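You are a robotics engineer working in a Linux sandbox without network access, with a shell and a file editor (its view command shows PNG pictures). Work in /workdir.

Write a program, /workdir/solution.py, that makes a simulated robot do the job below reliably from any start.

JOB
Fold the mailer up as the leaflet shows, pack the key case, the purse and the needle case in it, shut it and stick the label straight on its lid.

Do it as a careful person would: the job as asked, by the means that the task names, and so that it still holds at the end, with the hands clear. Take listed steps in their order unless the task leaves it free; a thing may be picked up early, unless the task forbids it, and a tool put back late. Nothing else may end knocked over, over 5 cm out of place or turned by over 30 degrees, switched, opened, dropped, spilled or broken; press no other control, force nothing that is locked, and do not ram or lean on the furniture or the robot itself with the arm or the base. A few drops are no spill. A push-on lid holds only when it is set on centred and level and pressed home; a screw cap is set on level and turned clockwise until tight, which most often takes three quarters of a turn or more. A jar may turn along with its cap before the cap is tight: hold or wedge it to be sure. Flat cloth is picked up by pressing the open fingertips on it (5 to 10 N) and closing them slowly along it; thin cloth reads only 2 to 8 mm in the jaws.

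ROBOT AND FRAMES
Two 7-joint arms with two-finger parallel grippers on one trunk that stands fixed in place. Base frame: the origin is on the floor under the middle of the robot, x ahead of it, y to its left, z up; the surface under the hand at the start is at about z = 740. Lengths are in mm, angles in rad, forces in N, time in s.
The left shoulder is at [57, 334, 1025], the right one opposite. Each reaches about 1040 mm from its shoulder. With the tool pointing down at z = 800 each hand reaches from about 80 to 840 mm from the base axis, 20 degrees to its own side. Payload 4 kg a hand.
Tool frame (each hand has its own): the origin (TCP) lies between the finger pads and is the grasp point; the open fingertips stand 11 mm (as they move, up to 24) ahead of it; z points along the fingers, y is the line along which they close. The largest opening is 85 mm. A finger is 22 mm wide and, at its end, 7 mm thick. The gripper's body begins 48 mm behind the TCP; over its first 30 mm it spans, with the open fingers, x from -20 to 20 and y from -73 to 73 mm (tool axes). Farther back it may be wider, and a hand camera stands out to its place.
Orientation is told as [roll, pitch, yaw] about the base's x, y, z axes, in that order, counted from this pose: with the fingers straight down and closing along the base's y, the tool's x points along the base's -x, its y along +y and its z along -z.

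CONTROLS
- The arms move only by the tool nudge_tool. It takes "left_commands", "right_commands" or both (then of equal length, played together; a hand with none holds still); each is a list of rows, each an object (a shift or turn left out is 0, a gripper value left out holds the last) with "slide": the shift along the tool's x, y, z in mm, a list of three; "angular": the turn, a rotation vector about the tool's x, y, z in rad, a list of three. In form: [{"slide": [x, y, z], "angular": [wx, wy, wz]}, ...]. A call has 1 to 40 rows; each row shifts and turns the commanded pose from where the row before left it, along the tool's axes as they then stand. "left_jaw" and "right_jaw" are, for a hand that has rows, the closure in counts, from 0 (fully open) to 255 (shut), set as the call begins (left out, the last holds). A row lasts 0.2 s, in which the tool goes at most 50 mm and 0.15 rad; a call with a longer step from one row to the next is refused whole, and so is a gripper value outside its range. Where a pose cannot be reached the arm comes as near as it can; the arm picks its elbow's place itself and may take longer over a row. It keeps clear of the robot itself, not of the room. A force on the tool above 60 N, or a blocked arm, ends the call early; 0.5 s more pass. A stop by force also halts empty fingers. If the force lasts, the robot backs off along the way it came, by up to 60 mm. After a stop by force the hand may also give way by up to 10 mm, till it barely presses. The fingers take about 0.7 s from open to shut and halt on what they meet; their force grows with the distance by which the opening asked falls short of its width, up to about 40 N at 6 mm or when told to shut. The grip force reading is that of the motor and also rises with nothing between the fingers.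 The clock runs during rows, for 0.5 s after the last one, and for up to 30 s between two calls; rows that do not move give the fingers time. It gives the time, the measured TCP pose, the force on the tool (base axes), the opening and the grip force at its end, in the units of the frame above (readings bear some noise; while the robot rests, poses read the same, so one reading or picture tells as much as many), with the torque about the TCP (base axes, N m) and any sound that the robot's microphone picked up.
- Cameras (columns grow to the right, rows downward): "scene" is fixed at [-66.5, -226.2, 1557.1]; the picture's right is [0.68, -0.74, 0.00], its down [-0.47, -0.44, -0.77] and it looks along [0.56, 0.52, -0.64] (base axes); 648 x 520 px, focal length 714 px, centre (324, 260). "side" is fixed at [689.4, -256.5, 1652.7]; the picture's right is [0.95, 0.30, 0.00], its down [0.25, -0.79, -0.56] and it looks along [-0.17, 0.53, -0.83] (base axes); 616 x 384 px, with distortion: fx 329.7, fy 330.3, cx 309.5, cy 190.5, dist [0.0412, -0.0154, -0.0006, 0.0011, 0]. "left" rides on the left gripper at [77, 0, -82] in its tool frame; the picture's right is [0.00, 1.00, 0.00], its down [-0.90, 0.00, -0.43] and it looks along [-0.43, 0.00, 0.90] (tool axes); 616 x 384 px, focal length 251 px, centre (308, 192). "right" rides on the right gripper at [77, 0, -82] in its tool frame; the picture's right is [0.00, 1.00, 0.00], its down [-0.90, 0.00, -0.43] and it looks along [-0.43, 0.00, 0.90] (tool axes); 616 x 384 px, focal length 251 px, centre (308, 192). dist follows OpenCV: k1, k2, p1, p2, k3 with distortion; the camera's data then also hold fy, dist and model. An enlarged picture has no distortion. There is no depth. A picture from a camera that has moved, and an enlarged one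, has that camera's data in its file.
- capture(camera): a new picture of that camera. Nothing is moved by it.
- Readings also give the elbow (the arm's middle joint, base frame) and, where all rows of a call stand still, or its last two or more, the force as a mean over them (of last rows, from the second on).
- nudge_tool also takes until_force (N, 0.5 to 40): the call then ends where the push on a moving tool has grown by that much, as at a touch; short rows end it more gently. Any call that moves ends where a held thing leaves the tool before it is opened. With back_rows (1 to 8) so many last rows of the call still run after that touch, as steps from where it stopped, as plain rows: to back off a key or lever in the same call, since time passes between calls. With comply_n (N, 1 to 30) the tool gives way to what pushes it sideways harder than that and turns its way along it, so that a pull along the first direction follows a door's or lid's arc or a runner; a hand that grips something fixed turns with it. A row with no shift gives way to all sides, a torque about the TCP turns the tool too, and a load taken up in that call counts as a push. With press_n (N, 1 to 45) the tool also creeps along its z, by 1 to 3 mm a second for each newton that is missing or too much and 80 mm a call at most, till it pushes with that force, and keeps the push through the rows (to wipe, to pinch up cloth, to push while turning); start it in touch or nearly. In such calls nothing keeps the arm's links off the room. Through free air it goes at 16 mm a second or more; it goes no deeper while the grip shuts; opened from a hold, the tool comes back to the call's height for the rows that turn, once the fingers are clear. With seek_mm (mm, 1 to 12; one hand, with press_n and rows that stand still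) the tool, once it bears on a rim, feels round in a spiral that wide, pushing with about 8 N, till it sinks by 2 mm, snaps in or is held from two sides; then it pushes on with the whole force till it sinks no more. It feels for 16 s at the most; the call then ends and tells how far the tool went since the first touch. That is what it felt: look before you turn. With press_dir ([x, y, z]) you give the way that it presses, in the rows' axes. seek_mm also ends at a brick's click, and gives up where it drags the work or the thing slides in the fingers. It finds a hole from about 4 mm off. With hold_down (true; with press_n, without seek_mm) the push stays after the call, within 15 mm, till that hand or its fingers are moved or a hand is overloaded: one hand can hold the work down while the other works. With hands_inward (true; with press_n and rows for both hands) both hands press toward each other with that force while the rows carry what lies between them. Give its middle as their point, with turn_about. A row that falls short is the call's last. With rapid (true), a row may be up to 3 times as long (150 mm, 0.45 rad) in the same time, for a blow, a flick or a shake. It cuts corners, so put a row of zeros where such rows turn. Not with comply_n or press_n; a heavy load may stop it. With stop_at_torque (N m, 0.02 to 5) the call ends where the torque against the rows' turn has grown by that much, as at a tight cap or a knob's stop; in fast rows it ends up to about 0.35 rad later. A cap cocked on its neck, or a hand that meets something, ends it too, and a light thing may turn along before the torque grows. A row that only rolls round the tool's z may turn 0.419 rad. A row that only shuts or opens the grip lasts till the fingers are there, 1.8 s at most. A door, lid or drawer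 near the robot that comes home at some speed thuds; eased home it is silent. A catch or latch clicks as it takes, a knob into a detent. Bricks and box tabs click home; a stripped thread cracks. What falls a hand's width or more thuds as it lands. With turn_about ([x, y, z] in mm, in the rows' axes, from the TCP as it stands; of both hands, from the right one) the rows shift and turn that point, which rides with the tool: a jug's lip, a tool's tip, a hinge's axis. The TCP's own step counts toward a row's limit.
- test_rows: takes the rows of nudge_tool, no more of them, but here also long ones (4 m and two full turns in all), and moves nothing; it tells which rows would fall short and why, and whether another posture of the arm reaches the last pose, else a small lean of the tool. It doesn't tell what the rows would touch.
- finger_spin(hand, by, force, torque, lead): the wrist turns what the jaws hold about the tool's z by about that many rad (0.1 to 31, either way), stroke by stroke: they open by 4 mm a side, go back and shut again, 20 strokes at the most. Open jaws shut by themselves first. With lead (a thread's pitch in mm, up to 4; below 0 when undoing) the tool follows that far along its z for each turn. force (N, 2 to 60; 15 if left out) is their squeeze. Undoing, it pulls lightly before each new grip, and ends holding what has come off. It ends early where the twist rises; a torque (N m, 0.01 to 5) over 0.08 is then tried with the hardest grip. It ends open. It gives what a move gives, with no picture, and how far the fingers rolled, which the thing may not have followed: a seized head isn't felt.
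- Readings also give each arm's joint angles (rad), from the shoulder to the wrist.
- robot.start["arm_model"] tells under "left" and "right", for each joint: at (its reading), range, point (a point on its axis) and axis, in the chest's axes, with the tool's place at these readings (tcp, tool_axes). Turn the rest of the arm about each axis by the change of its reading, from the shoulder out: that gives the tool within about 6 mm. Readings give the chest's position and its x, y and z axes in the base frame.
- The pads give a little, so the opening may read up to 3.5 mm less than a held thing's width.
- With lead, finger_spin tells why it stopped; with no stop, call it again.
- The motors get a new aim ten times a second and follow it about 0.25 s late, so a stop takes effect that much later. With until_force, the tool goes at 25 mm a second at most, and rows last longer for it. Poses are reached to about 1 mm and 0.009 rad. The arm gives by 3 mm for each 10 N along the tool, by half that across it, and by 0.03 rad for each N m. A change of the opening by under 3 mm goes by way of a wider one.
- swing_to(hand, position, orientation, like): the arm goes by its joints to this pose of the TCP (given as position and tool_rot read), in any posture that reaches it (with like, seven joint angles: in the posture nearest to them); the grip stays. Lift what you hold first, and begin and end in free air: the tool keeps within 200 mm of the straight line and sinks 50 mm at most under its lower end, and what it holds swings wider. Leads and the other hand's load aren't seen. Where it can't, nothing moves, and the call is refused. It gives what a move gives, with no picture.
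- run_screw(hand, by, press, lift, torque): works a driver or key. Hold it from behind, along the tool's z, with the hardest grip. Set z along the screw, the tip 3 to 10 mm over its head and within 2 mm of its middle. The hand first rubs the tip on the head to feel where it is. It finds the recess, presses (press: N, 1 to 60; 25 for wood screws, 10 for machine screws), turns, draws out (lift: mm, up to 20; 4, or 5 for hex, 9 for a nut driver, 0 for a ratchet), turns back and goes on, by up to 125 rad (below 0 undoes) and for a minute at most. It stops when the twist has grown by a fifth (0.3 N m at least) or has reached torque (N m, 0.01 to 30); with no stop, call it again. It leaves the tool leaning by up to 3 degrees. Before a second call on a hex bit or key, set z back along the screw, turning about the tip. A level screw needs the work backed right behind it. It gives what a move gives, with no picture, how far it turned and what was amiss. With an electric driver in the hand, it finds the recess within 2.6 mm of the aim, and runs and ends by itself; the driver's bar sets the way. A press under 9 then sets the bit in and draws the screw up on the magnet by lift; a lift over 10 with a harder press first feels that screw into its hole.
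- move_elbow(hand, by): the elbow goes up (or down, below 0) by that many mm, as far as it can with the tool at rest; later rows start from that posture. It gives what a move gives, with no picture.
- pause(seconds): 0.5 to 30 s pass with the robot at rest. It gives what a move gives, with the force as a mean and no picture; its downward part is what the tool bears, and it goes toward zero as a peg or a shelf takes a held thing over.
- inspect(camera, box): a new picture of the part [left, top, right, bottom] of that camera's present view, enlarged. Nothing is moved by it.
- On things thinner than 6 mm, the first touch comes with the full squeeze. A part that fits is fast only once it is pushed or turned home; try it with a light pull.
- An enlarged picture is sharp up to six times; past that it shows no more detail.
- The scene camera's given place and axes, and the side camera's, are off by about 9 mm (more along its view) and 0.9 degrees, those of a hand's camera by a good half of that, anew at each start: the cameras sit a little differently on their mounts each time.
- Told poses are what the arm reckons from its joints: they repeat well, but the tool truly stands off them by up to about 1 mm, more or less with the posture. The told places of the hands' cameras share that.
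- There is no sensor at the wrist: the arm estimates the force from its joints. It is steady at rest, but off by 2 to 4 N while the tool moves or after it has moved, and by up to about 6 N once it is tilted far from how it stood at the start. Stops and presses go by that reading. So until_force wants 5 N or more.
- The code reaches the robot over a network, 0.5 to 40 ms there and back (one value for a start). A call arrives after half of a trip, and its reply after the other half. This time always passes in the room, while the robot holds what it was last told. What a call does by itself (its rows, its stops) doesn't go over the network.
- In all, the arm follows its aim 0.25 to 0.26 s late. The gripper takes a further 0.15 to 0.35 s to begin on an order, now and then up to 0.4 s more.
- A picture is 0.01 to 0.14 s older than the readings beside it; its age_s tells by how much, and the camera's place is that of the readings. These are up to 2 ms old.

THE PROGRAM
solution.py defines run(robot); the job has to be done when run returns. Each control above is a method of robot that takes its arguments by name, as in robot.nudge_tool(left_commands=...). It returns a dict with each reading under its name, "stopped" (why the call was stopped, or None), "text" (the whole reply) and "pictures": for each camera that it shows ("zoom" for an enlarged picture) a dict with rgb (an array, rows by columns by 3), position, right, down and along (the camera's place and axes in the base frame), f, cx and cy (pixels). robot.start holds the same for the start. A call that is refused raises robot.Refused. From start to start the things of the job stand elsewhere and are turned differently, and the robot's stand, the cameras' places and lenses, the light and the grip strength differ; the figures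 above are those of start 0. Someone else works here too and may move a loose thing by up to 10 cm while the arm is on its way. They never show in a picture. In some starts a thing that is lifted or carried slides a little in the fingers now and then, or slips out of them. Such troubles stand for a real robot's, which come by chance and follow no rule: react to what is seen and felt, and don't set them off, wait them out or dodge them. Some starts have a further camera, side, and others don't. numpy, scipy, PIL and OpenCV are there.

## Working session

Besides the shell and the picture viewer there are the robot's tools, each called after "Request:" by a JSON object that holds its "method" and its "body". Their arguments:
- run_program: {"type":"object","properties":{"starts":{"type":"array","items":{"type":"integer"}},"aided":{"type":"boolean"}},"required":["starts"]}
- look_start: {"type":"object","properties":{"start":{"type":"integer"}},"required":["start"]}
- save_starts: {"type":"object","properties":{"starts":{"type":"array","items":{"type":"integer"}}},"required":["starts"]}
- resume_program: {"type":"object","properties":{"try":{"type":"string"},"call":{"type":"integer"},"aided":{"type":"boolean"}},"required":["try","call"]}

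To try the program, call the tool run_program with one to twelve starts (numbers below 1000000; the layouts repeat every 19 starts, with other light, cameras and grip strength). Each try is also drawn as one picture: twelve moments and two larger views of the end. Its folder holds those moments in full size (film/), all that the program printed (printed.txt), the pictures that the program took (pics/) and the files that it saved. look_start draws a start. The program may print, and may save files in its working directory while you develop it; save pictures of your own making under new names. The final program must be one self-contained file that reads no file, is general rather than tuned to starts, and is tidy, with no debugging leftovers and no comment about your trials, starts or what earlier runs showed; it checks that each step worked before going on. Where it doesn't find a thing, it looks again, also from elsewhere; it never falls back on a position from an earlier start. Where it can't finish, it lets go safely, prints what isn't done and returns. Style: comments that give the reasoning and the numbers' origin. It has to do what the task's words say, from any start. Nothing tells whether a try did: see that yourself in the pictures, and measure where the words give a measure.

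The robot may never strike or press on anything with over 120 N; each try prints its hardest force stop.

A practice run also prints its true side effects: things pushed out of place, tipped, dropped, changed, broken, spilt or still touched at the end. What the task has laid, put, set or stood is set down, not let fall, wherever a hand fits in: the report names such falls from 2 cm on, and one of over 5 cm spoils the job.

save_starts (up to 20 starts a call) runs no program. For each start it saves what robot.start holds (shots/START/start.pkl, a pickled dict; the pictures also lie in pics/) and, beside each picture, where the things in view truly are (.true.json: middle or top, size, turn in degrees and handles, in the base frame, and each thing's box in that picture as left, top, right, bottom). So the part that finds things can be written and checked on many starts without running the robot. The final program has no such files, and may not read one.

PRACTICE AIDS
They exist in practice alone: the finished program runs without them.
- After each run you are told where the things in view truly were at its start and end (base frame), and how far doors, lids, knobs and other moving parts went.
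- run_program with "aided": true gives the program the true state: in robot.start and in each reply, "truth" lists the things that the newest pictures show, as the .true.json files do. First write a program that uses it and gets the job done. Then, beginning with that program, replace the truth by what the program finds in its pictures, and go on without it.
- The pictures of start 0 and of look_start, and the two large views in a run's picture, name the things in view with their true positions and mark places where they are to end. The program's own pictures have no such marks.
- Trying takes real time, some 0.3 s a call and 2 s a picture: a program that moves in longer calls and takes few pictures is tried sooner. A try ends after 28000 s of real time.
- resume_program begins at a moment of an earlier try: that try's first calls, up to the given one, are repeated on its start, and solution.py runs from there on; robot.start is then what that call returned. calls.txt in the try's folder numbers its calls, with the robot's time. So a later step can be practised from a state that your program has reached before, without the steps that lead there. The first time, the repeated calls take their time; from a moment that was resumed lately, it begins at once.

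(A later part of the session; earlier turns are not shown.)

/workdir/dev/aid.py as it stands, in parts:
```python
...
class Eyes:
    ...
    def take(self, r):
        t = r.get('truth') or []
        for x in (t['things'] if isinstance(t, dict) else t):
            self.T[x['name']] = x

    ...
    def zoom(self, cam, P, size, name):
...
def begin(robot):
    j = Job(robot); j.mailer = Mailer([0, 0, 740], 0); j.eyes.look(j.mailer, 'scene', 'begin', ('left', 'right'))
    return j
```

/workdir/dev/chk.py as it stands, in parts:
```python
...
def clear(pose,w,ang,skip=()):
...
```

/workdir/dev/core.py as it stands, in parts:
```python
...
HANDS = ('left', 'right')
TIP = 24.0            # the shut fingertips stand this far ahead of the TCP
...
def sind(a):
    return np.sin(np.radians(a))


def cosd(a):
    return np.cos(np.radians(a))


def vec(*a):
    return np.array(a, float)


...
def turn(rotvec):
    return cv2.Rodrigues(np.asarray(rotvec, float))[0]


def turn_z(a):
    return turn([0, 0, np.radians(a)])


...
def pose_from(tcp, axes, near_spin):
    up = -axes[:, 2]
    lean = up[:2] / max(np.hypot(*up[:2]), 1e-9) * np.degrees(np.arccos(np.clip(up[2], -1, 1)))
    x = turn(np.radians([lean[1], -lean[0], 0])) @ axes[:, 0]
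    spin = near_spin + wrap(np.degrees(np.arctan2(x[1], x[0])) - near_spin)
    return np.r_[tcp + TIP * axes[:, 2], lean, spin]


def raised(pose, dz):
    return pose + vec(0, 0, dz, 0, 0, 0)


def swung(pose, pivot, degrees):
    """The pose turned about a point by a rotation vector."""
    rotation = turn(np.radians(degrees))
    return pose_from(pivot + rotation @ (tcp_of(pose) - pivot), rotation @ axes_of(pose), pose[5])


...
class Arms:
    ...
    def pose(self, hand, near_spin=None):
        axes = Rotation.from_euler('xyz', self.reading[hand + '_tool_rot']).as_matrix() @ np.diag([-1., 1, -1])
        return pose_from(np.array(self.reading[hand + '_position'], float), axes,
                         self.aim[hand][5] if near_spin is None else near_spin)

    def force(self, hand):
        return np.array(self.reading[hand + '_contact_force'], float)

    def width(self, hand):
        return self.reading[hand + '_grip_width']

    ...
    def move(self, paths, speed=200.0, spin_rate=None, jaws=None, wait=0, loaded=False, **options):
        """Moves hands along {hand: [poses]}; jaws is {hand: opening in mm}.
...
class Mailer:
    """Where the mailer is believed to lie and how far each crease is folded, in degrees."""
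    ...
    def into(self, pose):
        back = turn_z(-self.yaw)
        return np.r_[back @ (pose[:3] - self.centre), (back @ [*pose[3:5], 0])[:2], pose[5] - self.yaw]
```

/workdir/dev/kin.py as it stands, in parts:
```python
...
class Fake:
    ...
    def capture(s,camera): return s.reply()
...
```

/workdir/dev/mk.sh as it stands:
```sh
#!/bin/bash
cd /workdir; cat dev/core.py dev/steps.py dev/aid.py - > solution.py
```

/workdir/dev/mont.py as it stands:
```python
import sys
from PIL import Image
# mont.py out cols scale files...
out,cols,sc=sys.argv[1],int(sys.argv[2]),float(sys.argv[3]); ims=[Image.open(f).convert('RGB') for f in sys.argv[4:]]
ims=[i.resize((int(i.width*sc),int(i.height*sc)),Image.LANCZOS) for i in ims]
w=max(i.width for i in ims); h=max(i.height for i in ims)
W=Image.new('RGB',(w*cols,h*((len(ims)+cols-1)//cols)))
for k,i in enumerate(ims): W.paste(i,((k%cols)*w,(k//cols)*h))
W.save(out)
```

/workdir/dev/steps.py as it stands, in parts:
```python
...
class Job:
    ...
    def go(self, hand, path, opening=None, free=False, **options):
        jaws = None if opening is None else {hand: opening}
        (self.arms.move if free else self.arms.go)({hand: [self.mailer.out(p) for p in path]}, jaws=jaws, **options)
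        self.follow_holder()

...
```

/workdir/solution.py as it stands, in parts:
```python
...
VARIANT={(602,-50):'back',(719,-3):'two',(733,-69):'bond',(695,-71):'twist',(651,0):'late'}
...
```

Request:
{"method": "run_program", "body": {"starts": [14,1,6,9], "aided": true}}

```text
start 14: the program ran to its end; ended at 20 s after 18 calls; force stops 0; side effects: or label is still touched; picture: runs/057_start14/film.png
truly, at the start (base frame, mm): mailer middle [477.0, 252.0, 741.0], turned -118.0 degrees; key case middle [366.0, 452.0, 748.0], turned 36.0 degrees; mailer inside top [481.0, 250.0, 743.0], turned -118.0 degrees; purse middle [617.0, 588.0, 749.0], turned -35.0 degrees; needle case middle [513.0, 540.0, 748.0], turned -33.0 degrees; label middle [602.0, -50.0, 815.0], turned -90.0 degrees; mailer right inner wall middle [380.0, 68.0, 741.0], turned to 0.0 degrees (shut 90.0, open 0.0); mailer right wall top middle [398.0, 101.0, 741.0], turned to 0.0 degrees (shut 90.0, open 0.0); mailer right outer wall middle [415.0, 134.0, 741.0], turned to 0.0 degrees (shut 90.0, open 0.0); mailer right front ear middle [336.0, 188.0, 741.0], turned to -0.0 degrees (shut 90.0, open 0.0); mailer right back ear middle [504.0, 100.0, 741.0], turned to 0.0 degrees (shut 90.0, open 0.0); mailer right lid wing middle [594.0, 64.0, 741.0], turned to 0.0 degrees (shut 90.0, open 0.0); mailer front wall middle [392.0, 297.0, 741.0], turned to 0.0 degrees (shut 90.0, open 0.0); mailer back wall middle [562.0, 208.0, 741.0], turned to -0.0 degrees (shut 90.0, open 0.0); mailer left front ear middle [450.0, 405.0, 741.0], turned to -0.0 degrees (shut 90.0, open 0.0); mailer left inner wall middle [574.0, 437.0, 741.0], turned to 0.0 degrees (shut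 90.0, open 0.0)
truly, at the end (base frame, mm): mailer middle [477.0, 252.0, 741.0], turned -118.0 degrees; key case middle [366.0, 452.0, 748.0], turned 36.0 degrees; mailer inside top [481.0, 250.0, 743.0], turned -118.0 degrees; purse middle [617.0, 588.0, 749.0], turned -35.0 degrees; needle case middle [513.0, 540.0, 748.0], turned -33.0 degrees; label middle [589.0, -51.0, 840.0], turned -90.0 degrees; label feeder middle [638.0, -50.0, 777.0], turned -90.0 degrees; mailer right lid wing middle [594.0, 64.0, 741.0], turned to 0.0 degrees (shut 90.0, open 0.0); mailer right back ear middle [504.0, 100.0, 741.0], turned to 0.0 degrees (shut 90.0, open 0.0); leather gusset middle [593.0, -203.0, 805.0], turned -90.0 degrees; mailer right inner wall middle [380.0, 68.0, 741.0], turned to 0.0 degrees (shut 90.0, open 0.0); mailer lid middle [646.0, 164.0, 741.0], turned to -0.0 degrees (shut 90.0, open 0.0); mailer right wall top middle [398.0, 101.0, 741.0], turned to 0.0 degrees (shut 90.0, open 0.0); mailer right outer wall middle [415.0, 134.0, 741.0], turned to 0.0 degrees (shut 90.0, open 0.0); mailer tuck flap middle [726.0, 122.0, 741.0], turned to -0.0 degrees (shut 90.0, open 0.0); mailer back wall middle [562.0, 208.0, 741.0], turned to -0.0 degrees (shut 90.0, open 0.0)
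truly, parts that move: mailer right inner wall turns from 90 (shut) to 0 (open) degrees: 0 at the start, 0 to 0 on the way, 0 at the end; mailer right wall top turns from 90 (shut) to 0 (open) degrees: 0 at the start, 0 to 0 on the way, 0 at the end; mailer right outer wall turns from 90 (shut) to 0 (open) degrees: 0 at the start, 0 to 0 on the way, 0 at the end; mailer right front ear turns from 90 (shut) to 0 (open) degrees: -0 at the start, -0 to -0 on the way, -0 at the end; mailer right back ear turns from 90 (shut) to 0 (open) degrees: 0 at the start, 0 to 0 on the way, 0 at the end; mailer right lid wing turns from 90 (shut) to 0 (open) degrees: 0 at the start, 0 to 0 on the way, 0 at the end; mailer front wall turns from 90 (shut) to 0 (open) degrees: 0 at the start, 0 to 0 on the way, 0 at the end; mailer back wall turns from 90 (shut) to 0 (open) degrees: -0 at the start, -0 to -0 on the way, -0 at the end
begin       t0 c[477 252] y-118 p [-315 -194  220] F [0 0 0] 
variant back
pinched [-24.2 -37.2   0.5] w 0.4 F [0. 1. 0.] [0. 0. 0.] 0 [814.0, 816.0]
a60 [-24.3 -26.4  19.4] w 0.4 F [ 0. -1. -2.] [ 0.  0. 13.] 0 [814.0, 843.0]
o4 [-24.1 -26.4  19.6] w 0.4 F [ 2.  4. -7.] [ 0.  0. 13.] 0 [814.0, 843.0]
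o8 [-24.6 -30.5  26.9] w 0.4 F [ 2. -0.  2.] [-0. -4. 17.] 12 [815.0, 850.0]
o13 [-24.2 -32.5  31.6] w 0.4 F [2. 1. 1.] [ 1. -6. 20.] 16 [815.0, 854.0]
o25 [-24.1 -38.7  41.6] w 0.4 F [0. 1. 0.] [  1. -13.  25.] 25 [815.0, 865.0]

start 1: the program ran to its end; ended at 23 s after 15 calls; force stops 0; side effects: or label is still touched; picture: runs/057_start1/film.png
truly, at the start (base frame, mm): mailer middle [412.0, 205.0, 741.0], turned -101.0 degrees; key case middle [422.0, 538.0, 748.0], turned 44.0 degrees; mailer inside top [416.0, 204.0, 743.0], turned -101.0 degrees; purse middle [554.0, 427.0, 749.0], turned -57.0 degrees; needle case middle [652.0, 480.0, 748.0], turned 51.0 degrees; label middle [719.0, -3.0, 815.0], turned -98.0 degrees; mailer right inner wall middle [372.0, 1.0, 741.0], turned to 0.0 degrees (shut 90.0, open 0.0); mailer right wall top middle [380.0, 37.0, 741.0], turned to 0.0 degrees (shut 90.0, open 0.0); mailer left inner wall middle [452.0, 409.0, 741.0], turned to 0.0 degrees (shut 90.0, open 0.0); mailer right outer wall middle [387.0, 75.0, 741.0], turned to 0.0 degrees (shut 90.0, open 0.0); mailer left wall top middle [445.0, 373.0, 741.0], turned to 0.0 degrees (shut 90.0, open 0.0); mailer right back ear middle [482.0, 67.0, 741.0], turned to 0.0 degrees (shut 90.0, open 0.0); mailer right front ear middle [296.0, 103.0, 741.0], turned to -0.0 degrees (shut 90.0, open 0.0); mailer left outer wall middle [438.0, 336.0, 741.0], turned to 0.0 degrees (shut 90.0, open 0.0); mailer left front ear middle [343.0, 344.0, 741.0], turned to -0.0 degrees (shut 90.0, open 0.0); mailer left back ear middle [529.0, 307.0, 741.0], turned to 0.0 degrees (shut 90.0, open 0.0)
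truly, at the end (base frame, mm): mailer middle [412.0, 205.0, 741.0], turned -101.0 degrees; key case middle [422.0, 538.0, 748.0], turned 44.0 degrees; mailer inside top [416.0, 204.0, 743.0], turned -101.0 degrees; purse middle [554.0, 427.0, 749.0], turned -57.0 degrees; needle case middle [652.0, 480.0, 748.0], turned 51.0 degrees; label middle [720.0, -5.0, 825.0], turned -97.0 degrees; label feeder middle [754.0, -9.0, 777.0], turned -97.0 degrees; mailer right lid wing middle [578.0, 58.0, 741.0], turned to 0.0 degrees (shut 90.0, open 0.0); mailer tuck flap middle [688.0, 151.0, 741.0], turned to -0.0 degrees (shut 90.0, open 0.0); leather gusset middle [593.0, -203.0, 805.0], turned -90.0 degrees; mailer lid middle [599.0, 169.0, 741.0], turned to -0.0 degrees (shut 90.0, open 0.0); mailer right back ear middle [482.0, 67.0, 741.0], turned to 0.0 degrees (shut 90.0, open 0.0); plain wall middle [645.0, -255.0, 805.0], turned -90.0 degrees; wall stand middle [590.0, -255.0, 754.0], turned -90.0 degrees; mailer back wall middle [507.0, 187.0, 741.0], turned to -0.0 degrees (shut 90.0, open 0.0); pocket wall middle [534.0, -255.0, 805.0], turned -90.0 degrees
truly, parts that move: mailer right inner wall turns from 90 (shut) to 0 (open) degrees: 0 at the start, 0 to 0 on the way, 0 at the end; mailer right wall top turns from 90 (shut) to 0 (open) degrees: 0 at the start, 0 to 0 on the way, 0 at the end; mailer left inner wall turns from 90 (shut) to 0 (open) degrees: 0 at the start, 0 to 0 on the way, 0 at the end; mailer right outer wall turns from 90 (shut) to 0 (open) degrees: 0 at the start, 0 to 0 on the way, 0 at the end; mailer left wall top turns from 90 (shut) to 0 (open) degrees: 0 at the start, 0 to 0 on the way, 0 at the end; mailer right back ear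 turns from 90 (shut) to 0 (open) degrees: 0 at the start, 0 to 0 on the way, 0 at the end; mailer right front ear turns from 90 (shut) to 0 (open) degrees: -0 at the start, -0 to -0 on the way, -0 at the end; mailer left outer wall turns from 90 (shut) to 0 (open) degrees: 0 at the start, 0 to 0 on the way, 0 at the end
begin       t0 c[412 205] y-101 p [-277   -9  265] F [0 0 0] 
variant two
pinched [ 15.3 -30.5   2.9] w 0.3 F [ 2. -2. -0.] [0. 0. 3.] 0 [814.0, 822.0]
turned [ 14.7 -27.4   9.9] w 0.3 F [-2. -3. -7.] [-0.  3. 10.] 0 [814.0, 836.0]
u3 [ 14.7 -27.4  10.1] w 0.3 F [ -4.   2. -10.] [-0.  3. 10.] 0 [814.0, 836.0]
u7 [ 16.7 -28.5  10.4] w 0.8 F [ -5.   6. -14.] [ 2.  2. 10.] 0 [814.0, 836.0]

start 6: the program ran to its end; ended at 42 s after 33 calls; force stops 0; side effects: or label is still touched; picture: runs/057_start6/film.png
truly, at the start (base frame, mm): mailer middle [474.0, 230.0, 741.0], turned -85.0 degrees; key case middle [637.0, 472.0, 748.0], turned -154.0 degrees; mailer inside top [477.0, 230.0, 743.0], turned -85.0 degrees; purse middle [513.0, 636.0, 749.0], turned 64.0 degrees; needle case middle [501.0, 528.0, 748.0], turned -105.0 degrees; label middle [733.0, -69.0, 815.0], turned -87.0 degrees; mailer right front ear middle [390.0, 99.0, 741.0], turned to -0.0 degrees (shut 90.0, open 0.0); mailer right wall top middle [488.0, 60.0, 741.0], turned to 0.0 degrees (shut 90.0, open 0.0); mailer right outer wall middle [485.0, 97.0, 741.0], turned to 0.0 degrees (shut 90.0, open 0.0); mailer right inner wall middle [492.0, 22.0, 741.0], turned to 0.0 degrees (shut 90.0, open 0.0); mailer front wall middle [378.0, 221.0, 741.0], turned to 0.0 degrees (shut 90.0, open 0.0); mailer left inner wall middle [455.0, 437.0,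 741.0], turned to 0.0 degrees (shut 90.0, open 0.0); mailer left wall top middle [459.0, 400.0, 741.0], turned to 0.0 degrees (shut 90.0, open 0.0); mailer left outer wall middle [462.0, 362.0, 741.0], turned to 0.0 degrees (shut 90.0, open 0.0); mailer right back ear middle [579.0, 116.0, 741.0], turned to 0.0 degrees (shut 90.0, open 0.0); mailer left front ear middle [368.0, 344.0, 741.0], turned to -0.0 degrees (shut 90.0, open 0.0)
truly, at the end (base frame, mm): mailer middle [474.0, 230.0, 741.0], turned -85.0 degrees; key case middle [637.0, 472.0, 748.0], turned -154.0 degrees; mailer inside top [477.0, 230.0, 743.0], turned -85.0 degrees; purse middle [513.0, 636.0, 749.0], turned 64.0 degrees; needle case middle [501.0, 528.0, 748.0], turned -105.0 degrees; label middle [733.0, -69.0, 816.0], turned -87.0 degrees; label feeder middle [770.0, -67.0, 777.0], turned -87.0 degrees; leather gusset middle [643.0, -203.0, 805.0], turned -90.0 degrees; plain wall middle [695.0, -255.0, 805.0], turned -90.0 degrees; wall stand middle [640.0, -255.0, 754.0], turned -90.0 degrees; pocket wall middle [584.0, -255.0, 805.0], turned -90.0 degrees; mailer right lid wing middle [674.0, 134.0, 741.0], turned to 0.0 degrees (shut 90.0, open 0.0); mailer right inner wall middle [492.0, 22.0, 741.0], turned to 0.0 degrees (shut 90.0, open 0.0); mailer right back ear middle [579.0, 116.0, 741.0], turned to 0.0 degrees (shut 90.0, open 0.0); leather gusset middle [643.0, -307.0, 805.0], turned -90.0 degrees; mailer right wall top middle [488.0, 60.0, 741.0], turned to 0.0 degrees (shut 90.0, open 0.0)
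truly, parts that move: mailer right front ear turns from 90 (shut) to 0 (open) degrees: -0 at the start, -0 to -0 on the way, -0 at the end; mailer right wall top turns from 90 (shut) to 0 (open) degrees: 0 at the start, 0 to 0 on the way, 0 at the end; mailer right outer wall turns from 90 (shut) to 0 (open) degrees: 0 at the start, 0 to 0 on the way, 0 at the end; mailer right inner wall turns from 90 (shut) to 0 (open) degrees: 0 at the start, 0 to 0 on the way, 0 at the end; mailer front wall turns from 90 (shut) to 0 (open) degrees: 0 at the start, 0 to 0 on the way, 0 at the end; mailer left inner wall turns from 90 (shut) to 0 (open) degrees: 0 at the start, 0 to 0 on the way, 0 at the end; mailer left wall top turns from 90 (shut) to 0 (open) degrees: 0 at the start, 0 to 0 on the way, 0 at the end; mailer left outer wall turns from 90 (shut) to 0 (open) degrees: 0 at the start, 0 to 0 on the way, 0 at the end
begin       t0 c[474 230] y-85 p [-257  -13  299] F [0 0 0] 
variant bond
pinched [ -0.4 -30.4   1.7] w 0.5 F [-0.  1.  0.] [0. 0. 1.] 0 [814.0, 817.0]
opened [ -0.4 -30.4   1.7] w 14.0 F [-1.  1. -0.] [0. 0. 0.] 0 [814.0, 816.0]
dn2 [ -0.4 -30.7  -0.3] w 14.0 F [-0.  1. -0.] [0. 0. 0.] 0 [814.0, 816.0]
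o4 [ -0.4 -34.2   1.2] w 14.0 F [-1.  2. -1.] [0. 0. 0.] 0 [814.0, 816.0]
o10 [ -0.  -40.1   1.4] w 14.0 F [ 1.  1. -1.] [0. 0. 0.] 0 [814.0, 816.0]
o25 [ -0.5 -55.4   1.2] w 14.0 F [ 0.  1. -1.] [0. 0. 0.] 0 [814.0, 816.0]
again [ -0.1 -33.8   1.9] w 0.5 F [ 1.  0. -1.] [0. 0. 1.] 0 [814.0, 817.0]
d3 [ -0.2 -33.9   1.3] w 0.5 F [ 1. -4.  2.] [0. 0. 0.] 0 [814.0, 817.0]
d7 [ -0.1 -33.8   0.7] w 0.8 F [ 3. -8.  8.] [0. 0. 0.] 0 [814.0, 816.0]
d12 [  0.3 -33.7  -0.6] w 1.2 F [  5. -13.  14.] [0. 0. 0.] 0 [814.0, 816.0]
in3 [  0.3 -33.5   1.7] w 0.5 F [ 1. -6.  3.] [0. 0. 1.] 0 [814.0, 817.0]
in7 [  0.5 -33.3   1.5] w 0.5 F [  4. -14.   5.] [0. 0. 1.] 0 [814.0, 817.0]

start 9: the program ran to its end; ended at 29 s after 24 calls; force stops 0; side effects: or label is still touched; picture: runs/057_start9/film.png
truly, at the start (base frame, mm): mailer middle [527.0, 213.0, 741.0], turned -120.0 degrees; key case middle [479.0, 590.0, 748.0], turned 115.0 degrees; mailer inside top [530.0, 211.0, 743.0], turned -120.0 degrees; purse middle [714.0, 549.0, 749.0], turned -86.0 degrees; needle case middle [615.0, 547.0, 748.0], turned -40.0 degrees; label middle [695.0, -71.0, 815.0], turned -91.0 degrees; mailer right inner wall middle [422.0, 33.0, 741.0], turned to 0.0 degrees (shut 90.0, open 0.0); mailer right wall top middle [441.0, 65.0, 741.0], turned to 0.0 degrees (shut 90.0, open 0.0); mailer right outer wall middle [460.0, 98.0, 741.0], turned to 0.0 degrees (shut 90.0, open 0.0); mailer right front ear middle [383.0, 155.0, 741.0], turned to -0.0 degrees (shut 90.0, open 0.0); mailer right back ear middle [547.0, 59.0, 741.0], turned to 0.0 degrees (shut 90.0, open 0.0); mailer front wall middle [444.0, 261.0, 741.0], turned to 0.0 degrees (shut 90.0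, open 0.0); mailer left front ear middle [507.0, 366.0, 741.0], turned to -0.0 degrees (shut 90.0, open 0.0); mailer right lid wing middle [635.0, 19.0, 741.0], turned to 0.0 degrees (shut 90.0, open 0.0); mailer back wall middle [610.0, 164.0, 741.0], turned to -0.0 degrees (shut 90.0, open 0.0); top frame middle [465.0, -255.0, 761.0], turned -90.0 degrees
truly, at the end (base frame, mm): mailer middle [512.0, 231.0, 742.0], turned -126.0 degrees; key case middle [479.0, 590.0, 748.0], turned 115.0 degrees; mailer inside top [515.0, 229.0, 743.0], turned -126.0 degrees; purse middle [714.0, 549.0, 749.0], turned -86.0 degrees; needle case middle [615.0, 547.0, 748.0], turned -40.0 degrees; label middle [635.0, -71.0, 829.0], turned -92.0 degrees; label feeder middle [669.0, -72.0, 781.0], turned -92.0 degrees; mailer right lid wing middle [600.0, 28.0, 742.0], turned to -0.0 degrees (shut 90.0, open 0.0); leather gusset middle [643.0, -203.0, 805.0], turned -90.0 degrees; mailer right back ear middle [517.0, 76.0, 742.0], turned to 0.0 degrees (shut 90.0, open 0.0); pocket wall middle [584.0, -255.0, 805.0], turned -90.0 degrees; wall stand middle [640.0, -255.0, 754.0], turned -90.0 degrees; plain wall middle [695.0, -255.0, 805.0], turned -90.0 degrees; mailer lid middle [666.0, 119.0, 742.0], turned to -0.0 degrees (shut 90.0, open 0.0); mailer tuck flap middle [740.0, 66.0, 742.0], turned to 0.0 degrees (shut 90.0, open 0.0); top frame middle [465.0, -255.0, 761.0], turned -90.0 degrees
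truly, parts that move: mailer right inner wall turns from 90 (shut) to 0 (open) degrees: 0 at the start, 0 to 0 on the way, 0 at the end; mailer right wall top turns from 90 (shut) to 0 (open) degrees: 0 at the start, 0 to 0 on the way, 0 at the end; mailer right outer wall turns from 90 (shut) to 0 (open) degrees: 0 at the start, 0 to 0 on the way, 0 at the end; mailer right front ear turns from 90 (shut) to 0 (open) degrees: -0 at the start, -0 to -0 on the way, -0 at the end; mailer right back ear turns from 90 (shut) to 0 (open) degrees: 0 at the start, 0 to 0 on the way, 0 at the end; mailer front wall turns from 90 (shut) to 0 (open) degrees: 0 at the start, 0 to 0 on the way, 0 at the end; mailer left front ear turns from 90 (shut) to 0 (open) degrees: -0 at the start, -0 to -0 on the way, -0 at the end; mailer right lid wing turns from 90 (shut) to 0 (open) degrees: 0 at the start, 0 to 0 on the way, -0 at the end
begin       t0 c[527 213] y-120 p [-222 -290  231] F [0 0 0] 
variant twist
pinched [ -0.3 -30.    1.9] w 0.4 F [ 1. -0.  0.] [0. 0. 1.] 0 [814.0, 818.0]
r5 [ -0.3 -30.    1.8] w 2.1 F [ 1. -0.  0.] [0. 0. 1.] 0 [814.0, 817.0]
r12 [ -0.2 -30.1   1.8] w 4.8 F [-1.  1.  0.] [0. 0. 1.] 0 [814.0, 817.0]
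r20 [ -0.  -30.3   1.5] w 8.0 F [ 1.  0. -1.] [0. 0. 1.] 0 [814.0, 817.0]
t4 [ -0.1 -30.1   1.5] w 0.4 F [ 0. -1. -1.] [0. 0. 1.] 0 [814.0, 817.0]
t9 [ -0.2 -30.2   1.4] w 0.4 F [ 1. -0. -1.] [0. 0. 1.] 0 [814.0, 817.0]
t15 [  0.5 -30.1   1.8] w 0.4 F [ 3. -2.  1.] [0. 0. 1.] 0 [814.0, 817.0]
None
jerk [ -0.7 -29.8   1.8] w 0.4 F [-1.  2.  0.] [  1. -60.  14.] 4 [818.0, 839.0]
```

Request:
{"method": "resume_program", "body": {"try": "runs/049_start12", "call": 444, "aided": true}}

```text
start 12: the program crashed; ended at 763 s after 4 calls; force stops 0; side effects: none; picture: runs/058_start12/film.png
truly, at the start (base frame, mm): mailer middle [516.0, 251.0, 741.0], turned -89.0 degrees; key case middle [454.0, 633.0, 748.0], turned 70.0 degrees; mailer inside top [520.0, 251.0, 743.0], turned -89.0 degrees; purse middle [682.0, 603.0, 749.0], turned 159.0 degrees; needle case middle [645.0, 478.0, 748.0], turned 106.0 degrees; label middle [651.0, 0.0, 815.0], turned -75.0 degrees; mailer right front ear middle [425.0, 126.0, 741.0], turned to -0.0 degrees (shut 90.0, open 0.0); mailer left inner wall middle [511.0, 459.0, 741.0], turned to 0.0 degrees (shut 90.0, open 0.0); mailer right wall top middle [521.0, 80.0, 741.0], turned to 0.0 degrees (shut 90.0, open 0.0); mailer right inner wall middle [521.0, 43.0, 741.0], turned to 0.0 degrees (shut 90.0, open 0.0); mailer right outer wall middle [520.0, 118.0, 741.0], turned to 0.0 degrees (shut 90.0, open 0.0); mailer left wall top middle [512.0, 421.0, 741.0], turned to 0.0 degrees (shut 90.0, open 0.0); mailer front wall middle [421.0, 248.0, 741.0], turned to 0.0 degrees (shut 90.0, open 0.0); mailer left outer wall middle [513.0, 384.0, 741.0], turned to 0.0 degrees (shut 90.0, open 0.0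); mailer left front ear middle [419.0, 371.0, 741.0], turned to -0.0 degrees (shut 90.0, open 0.0); mailer left back ear middle [608.0, 375.0, 741.0], turned to 0.0 degrees (shut 90.0, open 0.0)
truly, at the end (base frame, mm): mailer middle [602.0, 267.0, 741.0], turned -91.0 degrees; key case middle [599.0, 266.0, 751.0], turned -1.0 degrees; purse middle [600.0, 268.0, 769.0], turned 179.0 degrees; needle case middle [604.0, 266.0, 786.0], turned 179.0 degrees; label middle [650.0, 0.0, 815.0], turned -75.0 degrees; mailer left wall top middle [604.0, 362.0, 810.0], turned to 92.4 degrees (shut 90.0, open 0.0); mailer left outer wall middle [604.0, 365.0, 776.0], turned to 89.6 degrees (shut 90.0, open 0.0); mailer left lid wing middle [605.0, 355.0, 782.0], turned to 88.1 degrees (shut 90.0, open 0.0); label feeder middle [686.0, 9.0, 777.0], turned -75.0 degrees; mailer left inner wall middle [604.0, 359.0, 776.0], turned to 87.9 degrees (shut 90.0, open 0.0); mailer left front ear middle [569.0, 363.0, 776.0], turned to 89.5 degrees (shut 90.0, open 0.0); mailer right wall top middle [600.0, 172.0, 810.0], turned to 92.6 degrees (shut 90.0, open 0.0); mailer right outer wall middle [600.0, 168.0, 776.0], turned to 89.6 degrees (shut 90.0, open 0.0); mailer right lid wing middle [601.0, 179.0, 782.0], turned to 88.1 degrees (shut 90.0, open 0.0); mailer right front ear middle [565.0, 172.0, 776.0], turned to 89.5 degrees (shut 90.0, open 0.0); mailer right inner wall middle [600.0, 175.0, 776.0], turned to 87.8 degrees (shut 90.0, open 0.0)
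truly, parts that move: mailer right front ear turns from 90 (shut) to 0 (open) degrees: -0 at the start, -0 to 90 on the way, 89.5 at the end; mailer left inner wall turns from 90 (shut) to 0 (open) degrees: 0 at the start, 0 to 87.9 on the way, 87.9 at the end; mailer right wall top turns from 90 (shut) to 0 (open) degrees: 0 at the start, 0 to 92.8 on the way, 92.6 at the end; mailer right inner wall turns from 90 (shut) to 0 (open) degrees: 0 at the start, 0 to 87.8 on the way, 87.8 at the end; mailer right outer wall turns from 90 (shut) to 0 (open) degrees: 0 at the start, 0 to 90.4 on the way, 89.6 at the end; mailer left wall top turns from 90 (shut) to 0 (open) degrees: 0 at the start, 0 to 93.5 on the way, 92.4 at the end; mailer front wall turns from 90 (shut) to 0 (open) degrees: 0 at the start, 0 to 88.1 on the way, 88 at the end; mailer left outer wall turns from 90 (shut) to 0 (open) degrees: 0 at the start, 0 to 89.6 on the way, 89.6 at the end
begin       t759 c[602 267] y-91 p [-199   -1  163] F [0 3 0] lid=91 lo=90 lt=92 li=88 lw=88 ro=90 rt=93 ri=88 rfe=90 rw=88
variant late
   STOP out of reach ['(row 5: joint 7 at its end (1 is at the shoulder); short by 0.0 mm and 0.262 rad)'] ('right', [1.002, 1.203, 1.642, 1.051, -1.459, 1.824, -3.063])
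Traceback (most recent call last):
  File "solution.py", line 789, in run
    arms.go({H:[np.r_[arms.aim[H][:5],at(pitch,-34,z0)[5]]]})
    ~~~~~~~^^^^^^^^^^^^^^^^^^^^^^^^^^^^^^^^^^^^^^^^^^^^^^^^^^
  File "solution.py", line 183, in go
    raise Failed('a move was stopped: ' + stopped[:90])
<run_path>.Failed: a move was stopped: out of reach
```

```bash
cd /workdir; ls runs/057_start14 runs/057_start14/film; python dev/mont.py tmp/m.png 2 1 runs/057_start14/w02_a60.png runs/057_start14/w04_o8.png runs/057_start14/w06_o25.png runs/057_start14/film/11*
```

```text
runs/057_start14:
calls.txt
film
film.png
pics
printed.txt
solution.py
v00_begin_left.png
v00_begin_right.png
v00_begin_scene.png
w01_pinched.png
w02_a60.png
w03_o4.png
w04_o8.png
w05_o13.png
w06_o25.png

runs/057_start14/film:
00_0s.png
01_0s.png
02_0s.png
03_0s.png
04_7s.png
05_7s.png
06_13s.png
07_13s.png
08_20s.png
09_20s.png
10_20s.png
11_20s.png
```

View /workdir/tmp/m.png

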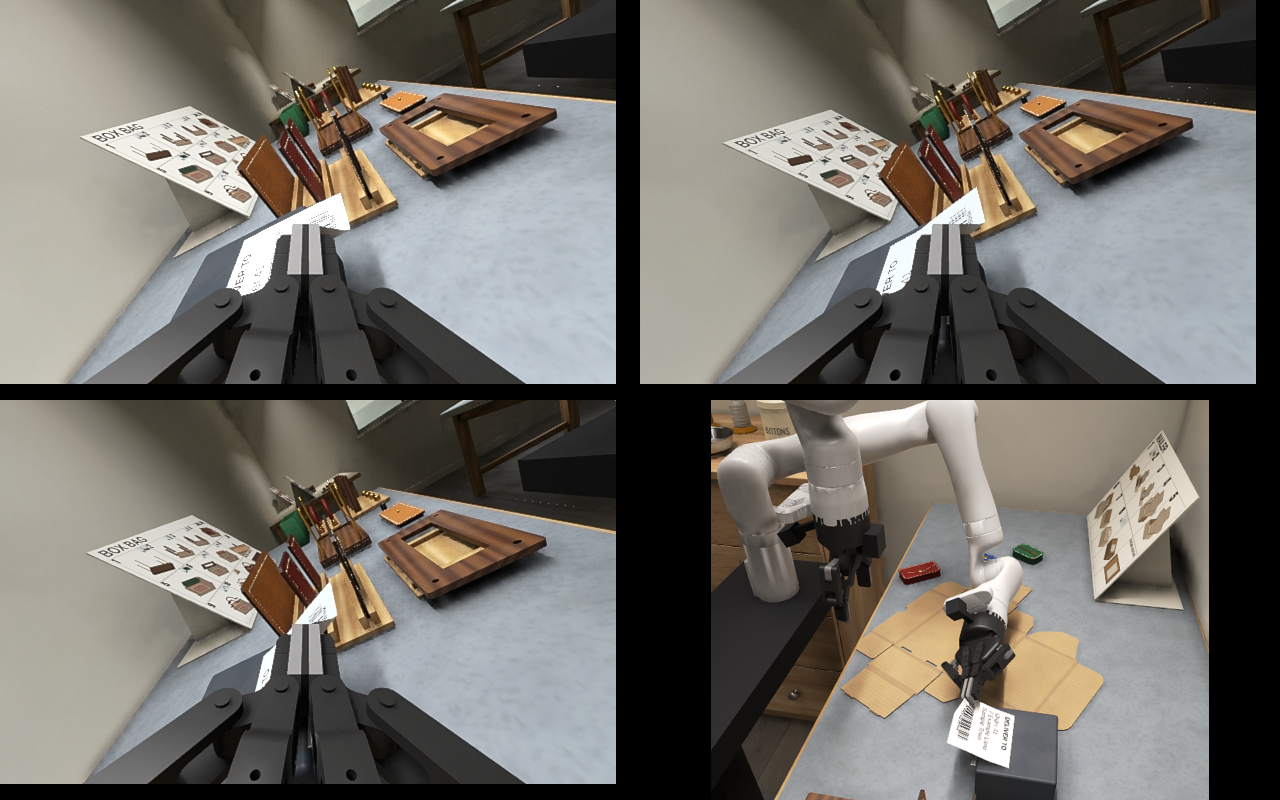

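```bash
cd /workdir; cat > tmp/lab4.py <<'EOF'
def run(robot):
    j=begin(robot); m=j.mailer; arms=j.arms; E=j.eyes
    arms.aim={h:arms.pose(h,90) for h in HANDS}
    t=E.T['label']; c=np.array(t['centre']); yaw=t['yaw']; F=Mailer(c,yaw)
    H,u,ang,head=VARIANT[min(VARIANT,key=lambda k:abs(k[0]-c[0])+abs(k[1]-c[1]))]; print('variant',H,u,ang,head)
    idle=np.zeros(3)
    def look(tag):
        r=robot.capture(camera=H); E.take(r); Image.fromarray(r['pictures'][H]['rgb']).save('w%02d_%s.png'%(E.n,tag)); E.n+=1
        t=E.T['label']; f=turn_z(-yaw)@(arms.force(H)-idle); lc=F.into(np.r_[t['centre'],0,0,0])[:3].round()
        print(tag,F.into(arms.pose(H))[:3],'w',arms.width(H),'F',f.round(),lc,t['yaw'],t['tilt'],t['foot_top_z'],*arms.heard); arms.heard.clear()
        return np.linalg.norm(f)
    def mv(p,**k): return arms.move({H:[p]},speed=k.pop('speed',15),loaded=True,wait=k.pop('wait',3),**k)
    if H=='left': arms.go({'right':[vec(300,-300,1050,0,0,90)]})
    ax=turn_z(yaw+head)@turn([np.radians(-3),0,0])@np.array([[-1.,0,0],[0,0,1],[0,1,0]]).T
    tip=c+turn_z(yaw)@vec(u,-33,1.3)
    g=pose_from(tip-TIP*ax[:,2],ax,90)
    off=lambda d,z: g+np.r_[-d*ax[:,2]+vec(0,0,z),0,0,0]
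    arms.go({H:[np.r_[arms.aim[H][:5],g[5]]]})
    arms.go({H:[off(70,90),off(35,2)]},jaws={H:22})
    arms.go({H:[g]},speed=40,wait=2); idle=arms.force(H)
    mv(g,jaws={H:0},wait=5); look('pinched')
    piv=c+turn_z(yaw)@vec(0,-15.3,0.5)
    def rolled(a,out=0):
        p=swung(g,piv,turn_z(yaw)@vec(-a,0,0)); p[:3]+=turn_z(yaw)@vec(0,-cosd(a),sind(a))*out; return p
    arms.move({H:[rolled(b) for b in np.linspace(0,ang,6)]},speed=20,spin_rate=25,loaded=True,wait=2); look('rolled')
    for s in (1.5,3,4.5,6,7.5,9,11,14):
        mv(rolled(ang,s)); f=look('o%.0f'%s)
        if f>17: return
        if E.T['label']['tilt']>3 and f<5: break
    mv(rolled(ang,100),speed=80); look('up')
    mv(raised(rolled(25),130),speed=80); look('25'); E.zoom('scene',E.T['label']['centre'],260,'z25')
    mv(raised(rolled(0),130),speed=80); look('0'); E.zoom('scene',E.T['label']['centre'],260,'z0')
EOF
(echo "VARIANT={(602,-50):('left',0,60,0),(719,-3):('right',-32,60,0),(733,-69):('right',-32,40,0),(651,0):('left',-30,60,-25)}"; cat tmp/lab4.py) | dev/mk.sh
```

```text
(no output)
```

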